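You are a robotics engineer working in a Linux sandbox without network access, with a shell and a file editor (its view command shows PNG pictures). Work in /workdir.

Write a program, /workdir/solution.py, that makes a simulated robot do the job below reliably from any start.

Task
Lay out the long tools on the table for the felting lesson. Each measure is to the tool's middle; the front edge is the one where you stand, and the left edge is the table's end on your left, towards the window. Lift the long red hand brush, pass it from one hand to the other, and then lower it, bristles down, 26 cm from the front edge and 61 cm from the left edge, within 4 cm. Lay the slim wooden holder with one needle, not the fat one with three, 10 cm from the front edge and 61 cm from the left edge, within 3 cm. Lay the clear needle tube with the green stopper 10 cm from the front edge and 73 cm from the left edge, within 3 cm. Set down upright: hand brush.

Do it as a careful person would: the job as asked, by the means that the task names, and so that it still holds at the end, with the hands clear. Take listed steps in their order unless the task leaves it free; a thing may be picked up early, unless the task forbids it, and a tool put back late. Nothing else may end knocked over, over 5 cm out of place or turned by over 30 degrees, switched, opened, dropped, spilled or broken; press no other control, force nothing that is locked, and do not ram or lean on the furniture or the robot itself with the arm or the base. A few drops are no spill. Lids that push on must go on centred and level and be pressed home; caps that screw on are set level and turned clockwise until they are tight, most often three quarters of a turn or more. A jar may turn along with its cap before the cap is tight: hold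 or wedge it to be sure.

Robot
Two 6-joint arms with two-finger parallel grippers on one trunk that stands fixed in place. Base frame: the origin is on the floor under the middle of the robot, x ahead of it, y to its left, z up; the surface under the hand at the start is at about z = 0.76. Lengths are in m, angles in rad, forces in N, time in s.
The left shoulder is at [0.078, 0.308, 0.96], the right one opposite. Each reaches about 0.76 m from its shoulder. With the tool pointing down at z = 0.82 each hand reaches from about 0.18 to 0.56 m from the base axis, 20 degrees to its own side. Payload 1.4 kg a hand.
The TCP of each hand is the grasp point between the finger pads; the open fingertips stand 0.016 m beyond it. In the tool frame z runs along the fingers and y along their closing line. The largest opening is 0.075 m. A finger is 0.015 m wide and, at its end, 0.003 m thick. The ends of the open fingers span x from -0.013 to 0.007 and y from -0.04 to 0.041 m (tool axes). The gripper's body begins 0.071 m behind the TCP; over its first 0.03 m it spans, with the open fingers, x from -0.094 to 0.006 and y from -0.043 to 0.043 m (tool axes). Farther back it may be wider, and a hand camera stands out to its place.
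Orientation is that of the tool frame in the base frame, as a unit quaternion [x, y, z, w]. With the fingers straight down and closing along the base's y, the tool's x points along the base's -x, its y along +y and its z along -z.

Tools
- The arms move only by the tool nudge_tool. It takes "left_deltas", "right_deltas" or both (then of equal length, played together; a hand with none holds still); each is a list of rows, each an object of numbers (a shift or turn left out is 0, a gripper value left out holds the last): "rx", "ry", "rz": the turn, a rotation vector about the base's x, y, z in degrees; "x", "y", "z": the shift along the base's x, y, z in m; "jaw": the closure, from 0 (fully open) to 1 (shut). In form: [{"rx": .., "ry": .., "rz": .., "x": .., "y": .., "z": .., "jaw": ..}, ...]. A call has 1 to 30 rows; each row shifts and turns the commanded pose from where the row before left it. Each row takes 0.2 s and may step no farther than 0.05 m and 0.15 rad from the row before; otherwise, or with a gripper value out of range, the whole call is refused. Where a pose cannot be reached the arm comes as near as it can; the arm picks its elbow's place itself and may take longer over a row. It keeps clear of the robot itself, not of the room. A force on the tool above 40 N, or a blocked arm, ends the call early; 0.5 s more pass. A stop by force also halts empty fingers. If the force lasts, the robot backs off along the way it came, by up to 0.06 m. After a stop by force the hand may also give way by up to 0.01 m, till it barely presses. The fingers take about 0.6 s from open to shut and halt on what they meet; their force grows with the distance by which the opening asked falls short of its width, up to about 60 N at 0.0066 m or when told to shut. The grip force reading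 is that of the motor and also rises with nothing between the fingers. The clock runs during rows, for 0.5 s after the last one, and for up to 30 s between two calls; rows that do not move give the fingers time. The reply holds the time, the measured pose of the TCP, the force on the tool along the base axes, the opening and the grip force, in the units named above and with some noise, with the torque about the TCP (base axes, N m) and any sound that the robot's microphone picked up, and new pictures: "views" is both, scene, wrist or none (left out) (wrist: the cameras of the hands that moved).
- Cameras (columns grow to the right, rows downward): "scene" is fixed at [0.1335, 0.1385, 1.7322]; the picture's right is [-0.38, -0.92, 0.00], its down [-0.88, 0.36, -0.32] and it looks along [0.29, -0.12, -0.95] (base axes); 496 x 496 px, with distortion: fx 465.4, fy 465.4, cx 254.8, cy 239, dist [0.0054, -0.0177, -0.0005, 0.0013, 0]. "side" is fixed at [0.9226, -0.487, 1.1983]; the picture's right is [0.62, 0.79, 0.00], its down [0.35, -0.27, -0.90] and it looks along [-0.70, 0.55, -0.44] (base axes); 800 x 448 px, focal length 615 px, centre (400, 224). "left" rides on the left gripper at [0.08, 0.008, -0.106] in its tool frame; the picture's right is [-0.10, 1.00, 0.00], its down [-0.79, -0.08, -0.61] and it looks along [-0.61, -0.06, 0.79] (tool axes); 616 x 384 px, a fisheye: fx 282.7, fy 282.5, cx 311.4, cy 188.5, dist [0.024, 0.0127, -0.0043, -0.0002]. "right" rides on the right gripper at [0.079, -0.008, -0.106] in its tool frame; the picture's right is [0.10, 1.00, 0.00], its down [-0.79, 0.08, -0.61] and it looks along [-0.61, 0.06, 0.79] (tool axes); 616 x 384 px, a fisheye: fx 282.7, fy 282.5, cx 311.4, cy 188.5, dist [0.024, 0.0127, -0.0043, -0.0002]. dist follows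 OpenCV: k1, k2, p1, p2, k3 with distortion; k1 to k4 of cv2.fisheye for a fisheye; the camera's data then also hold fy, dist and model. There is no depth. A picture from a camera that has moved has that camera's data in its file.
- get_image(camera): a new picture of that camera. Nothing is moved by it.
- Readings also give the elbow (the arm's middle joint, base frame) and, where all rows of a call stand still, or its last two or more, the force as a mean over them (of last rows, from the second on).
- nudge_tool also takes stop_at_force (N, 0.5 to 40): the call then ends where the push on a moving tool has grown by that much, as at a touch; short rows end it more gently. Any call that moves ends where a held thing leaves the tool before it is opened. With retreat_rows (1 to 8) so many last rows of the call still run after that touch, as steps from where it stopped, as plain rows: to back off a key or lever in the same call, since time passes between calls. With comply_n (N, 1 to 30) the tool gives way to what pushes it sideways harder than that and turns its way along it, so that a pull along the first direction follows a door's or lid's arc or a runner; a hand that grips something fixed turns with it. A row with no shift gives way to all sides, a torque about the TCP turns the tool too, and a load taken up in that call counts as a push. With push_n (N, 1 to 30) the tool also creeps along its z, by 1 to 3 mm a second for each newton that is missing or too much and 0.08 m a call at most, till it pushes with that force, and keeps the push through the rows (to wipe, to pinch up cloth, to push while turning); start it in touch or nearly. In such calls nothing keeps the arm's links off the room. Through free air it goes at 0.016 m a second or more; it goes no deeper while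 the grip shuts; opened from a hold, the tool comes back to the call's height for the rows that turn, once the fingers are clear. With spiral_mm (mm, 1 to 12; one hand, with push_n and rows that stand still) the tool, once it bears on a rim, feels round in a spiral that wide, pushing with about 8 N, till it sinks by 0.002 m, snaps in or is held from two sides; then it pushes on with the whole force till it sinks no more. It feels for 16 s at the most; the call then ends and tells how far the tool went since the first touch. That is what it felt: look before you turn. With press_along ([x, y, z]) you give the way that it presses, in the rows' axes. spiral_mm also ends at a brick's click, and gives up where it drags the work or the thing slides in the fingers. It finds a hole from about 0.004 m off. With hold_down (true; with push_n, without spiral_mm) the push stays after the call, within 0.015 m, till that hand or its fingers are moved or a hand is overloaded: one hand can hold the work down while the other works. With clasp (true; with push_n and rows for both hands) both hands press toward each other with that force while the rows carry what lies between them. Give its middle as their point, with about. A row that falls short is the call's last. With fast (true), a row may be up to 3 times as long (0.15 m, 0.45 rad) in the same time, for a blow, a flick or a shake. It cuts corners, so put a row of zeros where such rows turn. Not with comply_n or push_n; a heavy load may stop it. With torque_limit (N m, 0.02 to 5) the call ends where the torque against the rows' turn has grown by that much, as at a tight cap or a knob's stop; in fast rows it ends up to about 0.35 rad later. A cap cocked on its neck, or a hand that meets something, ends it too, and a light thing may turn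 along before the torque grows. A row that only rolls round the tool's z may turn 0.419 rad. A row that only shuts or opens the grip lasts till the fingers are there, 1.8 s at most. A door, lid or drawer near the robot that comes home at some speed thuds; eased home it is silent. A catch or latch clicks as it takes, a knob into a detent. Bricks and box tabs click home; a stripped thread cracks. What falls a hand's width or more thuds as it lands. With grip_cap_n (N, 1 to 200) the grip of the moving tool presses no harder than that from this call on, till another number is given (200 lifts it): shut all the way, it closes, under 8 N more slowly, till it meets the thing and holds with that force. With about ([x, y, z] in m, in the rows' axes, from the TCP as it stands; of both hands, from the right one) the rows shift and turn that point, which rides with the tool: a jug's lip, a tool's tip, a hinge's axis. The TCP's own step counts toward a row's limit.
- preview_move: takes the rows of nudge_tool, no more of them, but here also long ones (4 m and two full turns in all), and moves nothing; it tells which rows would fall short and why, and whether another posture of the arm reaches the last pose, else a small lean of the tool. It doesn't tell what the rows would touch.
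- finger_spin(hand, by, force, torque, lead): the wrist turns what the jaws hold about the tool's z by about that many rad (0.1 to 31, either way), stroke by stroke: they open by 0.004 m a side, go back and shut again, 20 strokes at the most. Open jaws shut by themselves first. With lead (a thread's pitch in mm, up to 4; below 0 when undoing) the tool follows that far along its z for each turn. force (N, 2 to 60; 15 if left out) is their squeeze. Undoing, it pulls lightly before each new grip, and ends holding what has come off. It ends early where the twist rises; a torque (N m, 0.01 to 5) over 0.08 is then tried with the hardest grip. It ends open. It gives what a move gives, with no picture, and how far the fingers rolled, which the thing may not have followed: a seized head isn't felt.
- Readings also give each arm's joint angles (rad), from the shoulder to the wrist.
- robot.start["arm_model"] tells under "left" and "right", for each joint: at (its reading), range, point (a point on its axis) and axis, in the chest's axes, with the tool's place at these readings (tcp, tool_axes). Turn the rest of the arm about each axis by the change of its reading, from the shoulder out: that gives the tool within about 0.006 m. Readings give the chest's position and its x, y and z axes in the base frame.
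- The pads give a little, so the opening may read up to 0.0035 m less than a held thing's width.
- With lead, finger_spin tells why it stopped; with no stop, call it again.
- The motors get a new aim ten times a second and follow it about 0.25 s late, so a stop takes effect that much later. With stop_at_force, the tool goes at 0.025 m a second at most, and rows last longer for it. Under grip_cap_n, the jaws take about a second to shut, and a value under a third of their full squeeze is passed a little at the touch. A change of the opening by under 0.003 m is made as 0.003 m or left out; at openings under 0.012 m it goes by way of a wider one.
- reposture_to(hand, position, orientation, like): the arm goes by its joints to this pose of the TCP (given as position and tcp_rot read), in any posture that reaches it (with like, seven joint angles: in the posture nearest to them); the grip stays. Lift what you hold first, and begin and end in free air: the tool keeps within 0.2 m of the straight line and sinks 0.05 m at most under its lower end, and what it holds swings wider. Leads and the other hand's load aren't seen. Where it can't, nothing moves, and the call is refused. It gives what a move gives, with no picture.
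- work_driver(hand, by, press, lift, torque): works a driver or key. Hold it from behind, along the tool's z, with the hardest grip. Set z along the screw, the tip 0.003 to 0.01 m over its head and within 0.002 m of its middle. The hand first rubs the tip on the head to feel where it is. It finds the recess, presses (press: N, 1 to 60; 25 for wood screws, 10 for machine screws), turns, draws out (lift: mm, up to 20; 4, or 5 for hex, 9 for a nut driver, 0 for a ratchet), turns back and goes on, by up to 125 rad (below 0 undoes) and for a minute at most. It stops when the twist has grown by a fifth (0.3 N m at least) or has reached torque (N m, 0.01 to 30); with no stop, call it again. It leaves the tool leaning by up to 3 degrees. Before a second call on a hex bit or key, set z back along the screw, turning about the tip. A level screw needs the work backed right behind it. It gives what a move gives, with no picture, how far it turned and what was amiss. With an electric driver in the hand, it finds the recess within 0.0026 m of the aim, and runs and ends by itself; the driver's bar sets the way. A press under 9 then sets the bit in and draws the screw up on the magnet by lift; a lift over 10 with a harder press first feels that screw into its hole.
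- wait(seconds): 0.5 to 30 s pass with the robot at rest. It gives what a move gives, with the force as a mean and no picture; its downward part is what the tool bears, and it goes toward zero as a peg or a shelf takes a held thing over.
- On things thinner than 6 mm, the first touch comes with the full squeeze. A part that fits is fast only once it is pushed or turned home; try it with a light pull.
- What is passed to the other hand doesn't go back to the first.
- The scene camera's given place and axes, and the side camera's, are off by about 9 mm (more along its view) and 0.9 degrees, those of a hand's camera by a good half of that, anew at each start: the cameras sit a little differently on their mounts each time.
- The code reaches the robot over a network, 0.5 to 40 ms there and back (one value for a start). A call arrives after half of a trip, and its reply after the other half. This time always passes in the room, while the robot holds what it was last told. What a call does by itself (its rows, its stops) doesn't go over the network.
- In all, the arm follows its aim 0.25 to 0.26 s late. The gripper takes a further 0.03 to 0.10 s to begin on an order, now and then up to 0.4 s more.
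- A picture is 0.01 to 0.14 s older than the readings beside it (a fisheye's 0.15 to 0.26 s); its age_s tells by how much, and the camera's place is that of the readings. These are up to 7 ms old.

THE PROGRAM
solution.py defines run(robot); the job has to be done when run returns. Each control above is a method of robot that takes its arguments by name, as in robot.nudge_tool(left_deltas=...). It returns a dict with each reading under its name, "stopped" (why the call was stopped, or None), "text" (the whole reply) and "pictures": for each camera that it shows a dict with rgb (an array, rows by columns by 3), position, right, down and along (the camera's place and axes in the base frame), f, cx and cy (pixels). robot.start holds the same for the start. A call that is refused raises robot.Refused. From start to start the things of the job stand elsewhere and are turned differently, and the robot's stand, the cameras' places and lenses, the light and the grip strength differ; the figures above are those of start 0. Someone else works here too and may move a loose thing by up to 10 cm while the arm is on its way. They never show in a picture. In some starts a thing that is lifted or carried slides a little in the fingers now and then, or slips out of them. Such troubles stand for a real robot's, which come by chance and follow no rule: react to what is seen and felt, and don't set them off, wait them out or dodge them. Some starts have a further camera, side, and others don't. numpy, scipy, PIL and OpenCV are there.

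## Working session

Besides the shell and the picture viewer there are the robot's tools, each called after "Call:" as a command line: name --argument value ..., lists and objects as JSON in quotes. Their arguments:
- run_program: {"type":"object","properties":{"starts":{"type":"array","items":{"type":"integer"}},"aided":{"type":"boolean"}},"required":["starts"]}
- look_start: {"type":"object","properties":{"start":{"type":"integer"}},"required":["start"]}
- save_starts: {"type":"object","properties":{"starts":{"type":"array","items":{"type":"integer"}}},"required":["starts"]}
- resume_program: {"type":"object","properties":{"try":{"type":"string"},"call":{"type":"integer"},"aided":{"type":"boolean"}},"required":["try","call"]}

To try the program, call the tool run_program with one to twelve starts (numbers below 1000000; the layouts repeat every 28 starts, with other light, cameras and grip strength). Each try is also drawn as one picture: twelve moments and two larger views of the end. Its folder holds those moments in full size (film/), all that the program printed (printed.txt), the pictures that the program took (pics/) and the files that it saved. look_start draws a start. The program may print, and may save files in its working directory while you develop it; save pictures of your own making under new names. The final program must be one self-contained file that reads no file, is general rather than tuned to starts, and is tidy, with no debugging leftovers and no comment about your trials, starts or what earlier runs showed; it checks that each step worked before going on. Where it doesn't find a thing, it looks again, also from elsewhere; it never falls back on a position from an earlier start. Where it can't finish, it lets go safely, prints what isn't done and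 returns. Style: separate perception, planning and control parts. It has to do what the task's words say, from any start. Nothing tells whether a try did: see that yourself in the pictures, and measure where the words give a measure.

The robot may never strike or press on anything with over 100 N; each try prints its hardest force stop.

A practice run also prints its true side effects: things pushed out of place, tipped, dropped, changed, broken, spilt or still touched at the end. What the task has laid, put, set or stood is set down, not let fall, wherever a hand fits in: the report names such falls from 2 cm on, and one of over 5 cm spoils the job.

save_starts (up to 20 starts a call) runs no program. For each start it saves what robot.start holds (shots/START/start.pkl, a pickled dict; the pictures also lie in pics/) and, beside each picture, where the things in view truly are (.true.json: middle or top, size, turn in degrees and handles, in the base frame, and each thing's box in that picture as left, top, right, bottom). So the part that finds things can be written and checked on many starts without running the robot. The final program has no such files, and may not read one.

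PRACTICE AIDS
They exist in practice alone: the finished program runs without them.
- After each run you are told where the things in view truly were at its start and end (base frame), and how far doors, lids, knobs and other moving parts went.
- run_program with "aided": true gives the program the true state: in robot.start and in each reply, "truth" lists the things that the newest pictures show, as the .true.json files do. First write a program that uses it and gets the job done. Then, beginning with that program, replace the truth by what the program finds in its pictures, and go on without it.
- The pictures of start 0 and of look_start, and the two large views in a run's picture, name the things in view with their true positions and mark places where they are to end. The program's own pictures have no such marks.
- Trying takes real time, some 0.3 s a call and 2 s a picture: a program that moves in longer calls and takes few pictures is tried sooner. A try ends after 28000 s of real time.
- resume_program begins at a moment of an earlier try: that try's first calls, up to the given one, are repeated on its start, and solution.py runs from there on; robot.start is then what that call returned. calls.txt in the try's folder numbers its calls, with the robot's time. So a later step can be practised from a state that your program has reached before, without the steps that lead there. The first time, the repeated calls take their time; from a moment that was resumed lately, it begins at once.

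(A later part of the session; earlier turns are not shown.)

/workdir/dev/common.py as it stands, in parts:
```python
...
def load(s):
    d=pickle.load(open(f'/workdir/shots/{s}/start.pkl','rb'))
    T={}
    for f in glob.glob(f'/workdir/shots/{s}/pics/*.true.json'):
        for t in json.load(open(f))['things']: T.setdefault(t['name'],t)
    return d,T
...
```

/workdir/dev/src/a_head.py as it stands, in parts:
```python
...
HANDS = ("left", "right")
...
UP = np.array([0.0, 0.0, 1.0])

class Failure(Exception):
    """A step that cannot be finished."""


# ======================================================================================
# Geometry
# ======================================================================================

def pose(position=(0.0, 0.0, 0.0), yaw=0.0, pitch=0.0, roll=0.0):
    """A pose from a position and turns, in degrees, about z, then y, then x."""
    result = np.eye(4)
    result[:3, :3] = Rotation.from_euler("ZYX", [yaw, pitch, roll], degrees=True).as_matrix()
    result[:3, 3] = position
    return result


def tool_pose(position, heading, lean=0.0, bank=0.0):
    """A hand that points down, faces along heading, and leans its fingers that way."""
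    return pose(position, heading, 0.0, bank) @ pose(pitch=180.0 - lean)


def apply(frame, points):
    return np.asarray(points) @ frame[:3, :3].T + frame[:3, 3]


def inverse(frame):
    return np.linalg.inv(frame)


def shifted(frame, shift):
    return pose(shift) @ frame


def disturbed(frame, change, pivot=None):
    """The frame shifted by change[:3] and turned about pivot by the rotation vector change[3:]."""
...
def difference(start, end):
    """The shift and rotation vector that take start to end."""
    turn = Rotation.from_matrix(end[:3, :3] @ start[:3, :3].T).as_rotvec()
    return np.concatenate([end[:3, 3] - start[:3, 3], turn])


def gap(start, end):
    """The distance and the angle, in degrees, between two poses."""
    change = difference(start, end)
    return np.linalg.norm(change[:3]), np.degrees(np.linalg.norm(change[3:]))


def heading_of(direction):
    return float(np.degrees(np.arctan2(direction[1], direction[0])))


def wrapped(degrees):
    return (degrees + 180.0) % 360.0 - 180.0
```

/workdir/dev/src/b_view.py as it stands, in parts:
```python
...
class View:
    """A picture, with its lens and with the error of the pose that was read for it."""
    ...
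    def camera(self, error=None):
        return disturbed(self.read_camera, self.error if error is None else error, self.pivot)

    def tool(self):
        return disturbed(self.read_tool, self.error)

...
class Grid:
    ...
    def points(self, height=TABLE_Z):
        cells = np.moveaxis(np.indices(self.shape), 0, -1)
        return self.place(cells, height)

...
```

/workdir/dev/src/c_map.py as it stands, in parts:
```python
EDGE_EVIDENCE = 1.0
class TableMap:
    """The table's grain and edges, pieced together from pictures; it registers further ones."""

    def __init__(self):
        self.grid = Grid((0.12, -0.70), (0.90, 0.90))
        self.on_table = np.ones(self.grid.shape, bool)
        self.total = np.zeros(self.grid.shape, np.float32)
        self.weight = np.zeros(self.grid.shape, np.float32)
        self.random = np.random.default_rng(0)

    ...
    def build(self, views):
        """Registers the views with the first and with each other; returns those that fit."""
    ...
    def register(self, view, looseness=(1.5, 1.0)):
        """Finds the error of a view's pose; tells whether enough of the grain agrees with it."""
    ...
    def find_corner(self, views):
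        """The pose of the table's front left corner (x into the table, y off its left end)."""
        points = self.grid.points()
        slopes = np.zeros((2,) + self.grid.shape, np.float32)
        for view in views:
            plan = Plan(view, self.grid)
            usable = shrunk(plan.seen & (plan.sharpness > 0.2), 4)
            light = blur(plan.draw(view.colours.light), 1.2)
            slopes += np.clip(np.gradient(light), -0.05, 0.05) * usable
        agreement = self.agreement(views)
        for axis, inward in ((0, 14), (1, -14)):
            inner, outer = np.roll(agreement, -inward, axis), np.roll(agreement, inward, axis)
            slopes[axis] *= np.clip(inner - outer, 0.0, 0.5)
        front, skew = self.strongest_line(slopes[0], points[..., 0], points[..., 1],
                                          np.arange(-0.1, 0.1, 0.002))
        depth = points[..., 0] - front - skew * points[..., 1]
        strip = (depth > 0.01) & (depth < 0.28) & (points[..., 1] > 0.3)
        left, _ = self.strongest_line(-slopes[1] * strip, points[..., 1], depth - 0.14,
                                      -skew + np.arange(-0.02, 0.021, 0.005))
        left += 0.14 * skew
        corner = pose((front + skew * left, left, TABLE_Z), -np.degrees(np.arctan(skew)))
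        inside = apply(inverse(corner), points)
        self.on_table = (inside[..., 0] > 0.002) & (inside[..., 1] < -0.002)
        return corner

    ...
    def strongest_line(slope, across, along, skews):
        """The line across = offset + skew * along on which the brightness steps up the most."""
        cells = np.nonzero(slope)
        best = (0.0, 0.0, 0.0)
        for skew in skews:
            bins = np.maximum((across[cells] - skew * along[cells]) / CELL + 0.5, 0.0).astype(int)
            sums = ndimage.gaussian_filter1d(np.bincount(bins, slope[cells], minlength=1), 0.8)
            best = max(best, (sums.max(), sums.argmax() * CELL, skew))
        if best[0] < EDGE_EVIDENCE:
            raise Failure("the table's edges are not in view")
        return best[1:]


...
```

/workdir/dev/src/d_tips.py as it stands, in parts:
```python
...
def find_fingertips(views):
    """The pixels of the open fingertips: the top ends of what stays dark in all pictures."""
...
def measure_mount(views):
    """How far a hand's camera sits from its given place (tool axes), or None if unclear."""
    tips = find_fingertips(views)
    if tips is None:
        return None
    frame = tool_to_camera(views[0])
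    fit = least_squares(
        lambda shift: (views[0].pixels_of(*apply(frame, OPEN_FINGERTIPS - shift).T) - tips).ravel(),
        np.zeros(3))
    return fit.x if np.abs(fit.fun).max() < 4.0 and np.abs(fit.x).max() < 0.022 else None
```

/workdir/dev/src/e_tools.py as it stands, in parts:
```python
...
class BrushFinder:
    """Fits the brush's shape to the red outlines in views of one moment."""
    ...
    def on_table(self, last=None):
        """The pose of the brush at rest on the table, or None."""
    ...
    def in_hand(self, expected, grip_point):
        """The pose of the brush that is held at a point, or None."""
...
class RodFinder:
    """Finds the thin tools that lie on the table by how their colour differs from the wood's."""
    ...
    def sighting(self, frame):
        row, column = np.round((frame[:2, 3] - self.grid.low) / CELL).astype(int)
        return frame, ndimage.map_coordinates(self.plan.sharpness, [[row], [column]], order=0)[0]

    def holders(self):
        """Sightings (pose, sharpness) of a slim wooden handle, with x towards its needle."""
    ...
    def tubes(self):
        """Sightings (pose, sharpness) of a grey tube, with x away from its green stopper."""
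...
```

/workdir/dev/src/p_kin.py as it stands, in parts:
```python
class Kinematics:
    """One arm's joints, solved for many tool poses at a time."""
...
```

```bash
cd /workdir/dev && cat > src/f_eyes.py <<'EOF'

class Eyes:
    """Takes and registers pictures, and keeps where the tools were last seen."""

    def __init__(self, rig):
        self.rig = rig
        self.table = TableMap()
        self.corner = None
        self.places = {}
        self.mounts = {arm: np.zeros(3) for arm in rig.arms}
        self.scene = None
        self.shots = {arm: [] for arm in rig.arms}

    def collect(self):
        """Keeps a picture from each open hand for the map, and a first one of the scene."""
        pictures = self.rig.pictures_from(self.rig.arms)
        for arm in self.rig.arms:
            self.shots[arm].insert(0, (pictures[arm.hand], arm.read))
        self.scene = self.scene or View(self.rig.scene_picture())

    def make_map(self):
        """Maps the table from the collected pictures; tells whether its corner was found."""
        views = {}
        for arm, shots in self.shots.items():
            self.mounts[arm] = measure_mount([View(*shot) for shot in shots])
            views[arm] = [View(*shot, self.mounts[arm]) for shot in shots]
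        self.table = TableMap()
        placed = self.table.build([self.scene, *itertools.chain(*zip(*views.values()))])
        for arm in self.rig.arms:
            for view in reversed(views[arm]):
                arm.calibrate(view)
        self.corner = self.table.find_corner(placed) if len(placed) > 3 else None
        return self.corner is not None

    def look(self, arms, scene=False):
        """New views from hands, whose true poses are measured anew by them, and of the scene."""
        pictures = self.rig.pictures_from(arms)
        views = [View(pictures[arm.hand], arm.read, self.mounts[arm]) for arm in arms]
        for arm, view in zip(arms, views):
            view.error = arm.error()
            self.table.register(view)
            arm.calibrate(view)
        if scene:
            views.append(View(self.rig.scene_picture()))
            views[-1].error = self.scene.error
        return views

    def find(self, tool, views):
        """Tells whether the views show a tool on the table, and notes its place if so."""
        if tool is BRUSH:
            place = BrushFinder(views).on_table(self.places.get(BRUSH))
        else:
            sightings = [sighting for view in views for sighting in self.rods(tool, view)]
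            place = max(sightings, key=lambda sighting: sighting[1])[0] if sightings else None
        if place is not None:
            self.places[tool] = place
        return place is not None

    def rods(self, tool, view):
        """A view's sightings of a thin tool, without those that are bristles of the brush."""
        finder = RodFinder(view, self.table, tool.radius)
        for place, sharpness in finder.holders() if tool is HOLDER else finder.tubes():
            ray = np.linspace(place[:3, 3], view.camera()[:3, 3], 100)
            if BRUSH not in self.places or BRUSH.distance(self.places[BRUSH], ray).min() > 0.005:
                yield place, sharpness

    def grip_on_brush(self, arm, views):
        """The pose of a hand in the frame of the brush that it holds, or None if unclear."""
        hand = arm.pose()
        brush = BrushFinder(views).in_hand(hand @ inverse(arm.grip), hand[:3, 3])
        return None if brush is None else inverse(brush) @ hand
EOF
cat > src/m_ctrl.py <<'EOF'

# ======================================================================================
# Control
# ======================================================================================

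FULLY_OPEN = 0.075
STRETCH_RESERVE = 0.25
LAG_LIMIT = np.array([0.015] * 3 + [np.radians(3.0)] * 3)
EOF
cat > src/q_rig.py <<'EOF'
class Arm:
    """What one arm was told, what it reads, how far that is from the truth, and what it holds."""

    def __init__(self, start, hand):
        self.hand = hand
        self.side = 1.0 if hand == "left" else -1.0
        self.kinematics = Kinematics(start, hand)
        self.read = self.command = self.reading_in(start)
        self.width = start[f"{hand}_width"]
        self.bias = np.zeros((2, 3))  # the readings' error, in axes that swing with the arm
        self.load = None
        self.grip = None  # the hand's pose in the frame of its load

    def reading_in(self, reply):
        read = pose(reply[f"{self.hand}_position"])
        read[:3, :3] = Rotation.from_quat(reply[f"{self.hand}_tcp_rot"]).as_matrix()
        return read

    def note(self, reply):
        """Takes in new readings; a command that the arm fell far short of counts as void."""
        self.read, self.width = self.reading_in(reply), reply[f"{self.hand}_width"]
        if (np.abs(difference(self.read, self.command)) > LAG_LIMIT).any():
            self.command = self.read

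    def bearing(self, frame):
        return heading_of(frame[:3, 3] - self.kinematics.shoulder)

    def error(self, frame=None):
        swing = pose(yaw=self.bearing(self.read if frame is None else frame))[:3, :3]
        return (self.bias @ swing.T).ravel()

    def calibrate(self, view):
        if view.registered:
            self.bias = view.error.reshape(2, 3) @ pose(yaw=self.bearing(view.read_tool))[:3, :3]

    def pose(self):
        return disturbed(self.read, self.error())

    def reading_for(self, goal):
        return disturbed(goal, -self.error(goal))

    def has_load(self):
        return self.load is not None and self.load.widths[0] < self.width < self.load.widths[1]

    def path(self, start, end, pace=1.0):
        """Poses, one for each row, on an eased line; the wrist never turns across its stop."""
        ends = []
        for frame in (start, end):
            heading, bank, pitch = Rotation.from_matrix(frame[:3, :3]).as_euler("ZXY", degrees=True)
            heading = self.bearing(frame) + wrapped(heading - self.bearing(frame))
            ends.append([*frame[:3, 3], heading, wrapped(180.0 - pitch), bank])
        change = np.subtract(ends[1], ends[0])
        rows = max(np.linalg.norm(change[:3]) / 0.028, np.abs(change[3:]).sum() / 5.2) / pace
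        shares = (1.0 - np.cos(np.linspace(0.0, np.pi, int(rows) + 2)[1:])) / 2
        return [tool_pose(point[:3], *point[3:]) for point in ends[0] + np.outer(shares, change)]


class Rig:
    """Moves the arms and fingers, and checks after each call that it went as meant."""

    def __init__(self, robot):
        self.robot = robot
        self.arms = [Arm(robot.start, hand) for hand in HANDS]

    def other(self, arm):
        return self.arms[1 - self.arms.index(arm)]

    def send(self, rows, **options):
        reply = self.robot.nudge_tool(**{f"{arm.hand}_deltas": rows[arm] for arm in rows}, **options)
        for arm in self.arms:
            arm.note(reply)
        for arm in self.arms:
            if arm.load is not None and not arm.has_load():
                tool, arm.load = arm.load, None
                raise Setback(f"the {tool.name} slipped out of the {arm.hand} hand")
        if reply["stopped"]:
            raise Setback(f"a move was stopped: {reply['stopped']}")
        return reply

    def play(self, paths):
        """Leads each arm's command through its poses, one a row."""
        for first in range(0, max(map(len, paths.values())), 30):
            count = min(30, max(map(len, paths.values())) - first)
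            rows = {arm: [] for arm in paths}
            for (arm, path), index in itertools.product(paths.items(), range(first, first + count)):
                step = path[min(index, len(path) - 1)]
                change, arm.command = difference(arm.command, step), step
                values = np.concatenate([change[:3], np.degrees(change[3:])])
                rows[arm].append(dict(zip(("x", "y", "z", "rx", "ry", "rz"), values.tolist())))
            self.send(rows)

    def move(self, routes):
        """Moves arms, at the same time, through lists of true poses."""
        paths = {}
        for arm, route in routes.items():
            stops = [arm.command, *map(arm.reading_for, route)]
            paths[arm] = [step for start, end in zip(stops, stops[1:])
                          for step in arm.path(start, end, 0.7 if arm.load else 1.0)]
        self.play(paths)

    def correct(self, arm, change):
        """Adds a change to the command, so that the lag of the soft joints is kept."""
        self.play({arm: arm.path(arm.command, disturbed(arm.command, change), 0.5)})

    def settle(self, arm, goal):
        """Brings a hand to a nearby pose by its readings."""
        for _ in range(5):
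            distance, angle = gap(arm.pose(), goal)
            if distance < 0.002 and angle < 0.8:
                return
            self.correct(arm, difference(arm.pose(), goal))
        distance, angle = gap(arm.pose(), goal)
        if distance > 0.012 or angle > 6.0:
            raise Setback(f"the {arm.hand} hand does not get where it should")

    def lower(self, arm, goal):
        """Sinks in small steps to a pose, or till something bears the hand; returns what is left."""
        self.settle(arm, shifted(goal, 0.02 * UP))
        self.correct(arm, difference(arm.pose(), shifted(goal, 0.007 * UP)))
        stalls = 0
        while stalls < 2 and arm.pose()[2, 3] > goal[2, 3] + 0.0005:
            height = arm.pose()[2, 3]
            change = 0.4 * difference(arm.pose(), goal)
            change[2] = -0.003
            self.correct(arm, change)
            stalls = stalls + 1 if height - arm.pose()[2, 3] < 0.001 else 0
        return arm.pose()[2, 3] - goal[2, 3]

    def open(self, arm, width=FULLY_OPEN):
        arm.load = None
        self.send({arm: [{"jaw": 1.0 - width / FULLY_OPEN}]})
        if arm.width < width - 0.006:
            self.send({arm: [{"x": 0.0}] * 4})
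        if arm.width < width - 0.006:
            raise Setback(f"the {arm.hand} hand does not open")

    def shut(self, arm, tool, grip):
        self.send({arm: [{"jaw": 1.0}, {"x": 0.0}, {"x": 0.0}]}, grip_cap_n=tool.squeeze)
        arm.load, arm.grip = tool, grip
        if not arm.has_load():
            arm.load = None
            raise Setback(f"the {arm.hand} hand missed the {tool.name}")

    def pictures_from(self, arms):
        return self.send({arm: [{"x": 0.0}] * 2 for arm in arms}, views="wrist")["pictures"]

    def scene_picture(self):
        return self.robot.get_image(camera="scene")["pictures"]["scene"]
EOF
python - <<'EOF'
import re
p='/workdir/dev/src/a_head.py'; s=open(p).read()
s=s.replace('''class Failure(Exception):
    """A step that cannot be finished."""
''','''class Failure(Exception):
    """A step that cannot be finished."""


class Setback(Failure):
    """A step that went wrong, and can be begun again."""


@dataclass(frozen=True)
class Tool:
    """A thing of the job. The long axis of its frame is x, and its middle is at x = y = 0."""

    name: str
    spot: tuple  # where it belongs: from the front edge, and from the left edge
    tolerance: float
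    box: tuple  # two opposite corners of its bulk
    radius: float  # of the part that is gripped
    widths: tuple  # what the fingers may read when they hold it
    squeeze: float

    def distance(self, place, points):
        """How far points are from the tool's bulk when it is at a place."""
        local = apply(inverse(place), points)
        return np.linalg.norm(local - np.clip(local, *self.box), axis=-1)


BRUSH = Tool("hand brush", (0.26, 0.61), 0.04, ((-0.14, -0.019, 0.0), (0.143, 0.019, 0.075)),
             0.0175, (0.013, 0.045), 200.0)
HOLDER = Tool("slim needle holder", (0.10, 0.61), 0.03, ((-0.05, -0.006, -0.006), (0.095, 0.006, 0.006)),
              0.006, (0.005, 0.015), 20.0)
TUBE = Tool("needle tube", (0.10, 0.73), 0.03, ((-0.052, -0.009, -0.009), (0.052, 0.009, 0.009)),
            0.009, (0.011, 0.024), 20.0)
TOOLS = (BRUSH, HOLDER, TUBE)
''')
open(p,'w').write(s)
p='/workdir/dev/src/d_tips.py'; s=open(p).read()
s=s.replace('''(tool axes), or None if unclear."""
    tips = find_fingertips(views)
    if tips is None:
        return None''','''(tool axes); nil if unclear."""
    tips = find_fingertips(views)
    if tips is None:
        return np.zeros(3)''').replace("< 0.022 else None","< 0.022 else np.zeros(3)")
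open(p,'w').write(s)
p='/workdir/dev/src/c_map.py'; s=open(p).read()
s=s.replace('''(x into the table, y off its left end)."""''','''(x into the table, y off its end), or None."""''')
s=s.replace('''        front, skew = self.strongest_line(slopes[0], points[..., 0], points[..., 1],
                                          np.arange(-0.1, 0.1, 0.002))''','''        front_evidence, front, skew = self.strongest_line(
            slopes[0], points[..., 0], points[..., 1], np.arange(-0.1, 0.1, 0.002))''')
s=s.replace('''        left, _ = self.strongest_line(-slopes[1] * strip, points[..., 1], depth - 0.14,
                                      -skew + np.arange(-0.02, 0.021, 0.005))
''','''        left_evidence, left, _ = self.strongest_line(
            -slopes[1] * strip, points[..., 1], depth - 0.14, -skew + np.arange(-0.02, 0.021, 0.005))
        if min(front_evidence, left_evidence) < EDGE_EVIDENCE:
            return None
''')
s=s.replace('''        """The line across = offset + skew * along on which the brightness steps up the most."""''','''        """The line across = offset + skew * along with the most slope: (that sum, offset, skew)."""''')
s=s.replace('''        if best[0] < EDGE_EVIDENCE:
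            raise Failure("the table's edges are not in view")
        return best[1:]''','''        return best''')
open(p,'w').write(s)
EOF
grep -n "views" ../runs/004_start3/calls.txt | head; python - <<'EOF'
import pickle
L=pickle.load(open('/workdir/runs/004_start3/log.pkl','rb'))
for l in L: print(l[0], {k:(v if not k.endswith('deltas') else len(v)) for k,v in l[1].items()} if isinstance(l[1],dict) else l[1], list(l[2].get('pictures',{})))
EOF
```

```text
start None ['scene', 'right', 'left', 'side']
go {'left': (array([0.27, 0.46, 1.  ]), array([0.        , 0.9998477 , 0.        , 0.01745241])), 'right': (array([ 0.27, -0.4 ,  1.  ]), array([0.        , 0.9998477 , 0.        , 0.01745241]))} ['scene', 'right', 'left']
go {'left': (array([0.39, 0.54, 1.  ]), array([0.        , 0.9961947 , 0.        , 0.08715574])), 'right': (array([ 0.41, -0.22,  1.  ]), array([0.        , 0.9961947 , 0.        , 0.08715574]))} ['right', 'left']
go {'left': (array([0.36, 0.22, 1.02]), array([0.        , 0.9945219 , 0.        , 0.10452846])), 'right': (array([ 0.28, -0.06,  1.  ]), array([0.        , 0.99904822, 0.        , 0.04361939]))} ['right', 'left']
go {'left': (array([0.38, 0.1 , 0.93]), array([ 0.69034553,  0.69034553, -0.15304592,  0.15304592])), 'right': (array([ 0.38, -0.1 ,  0.93]), array([-0.69034553,  0.69034553,  0.15304592,  0.15304592]))} ['scene', 'right', 'left']
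go {'left': (array([0.48, 0.25, 0.91]), array([ 0.37361231,  0.9019799 , -0.08282785,  0.19996413])), 'right': (array([ 0.38, -0.22,  0.84]), array([-0.70105738,  0.70105738,  0.09229596,  0.09229596]))} ['right', 'left']
go {'left': (array([0.36, 0.25, 0.91]), array([-0.488148  ,  0.84549714,  0.10821981,  0.1874422 ])), 'right': (array([ 0.46, -0.22,  0.83]), array([0.        , 0.99144486, 0.        , 0.13052619]))} ['right', 'left']
```

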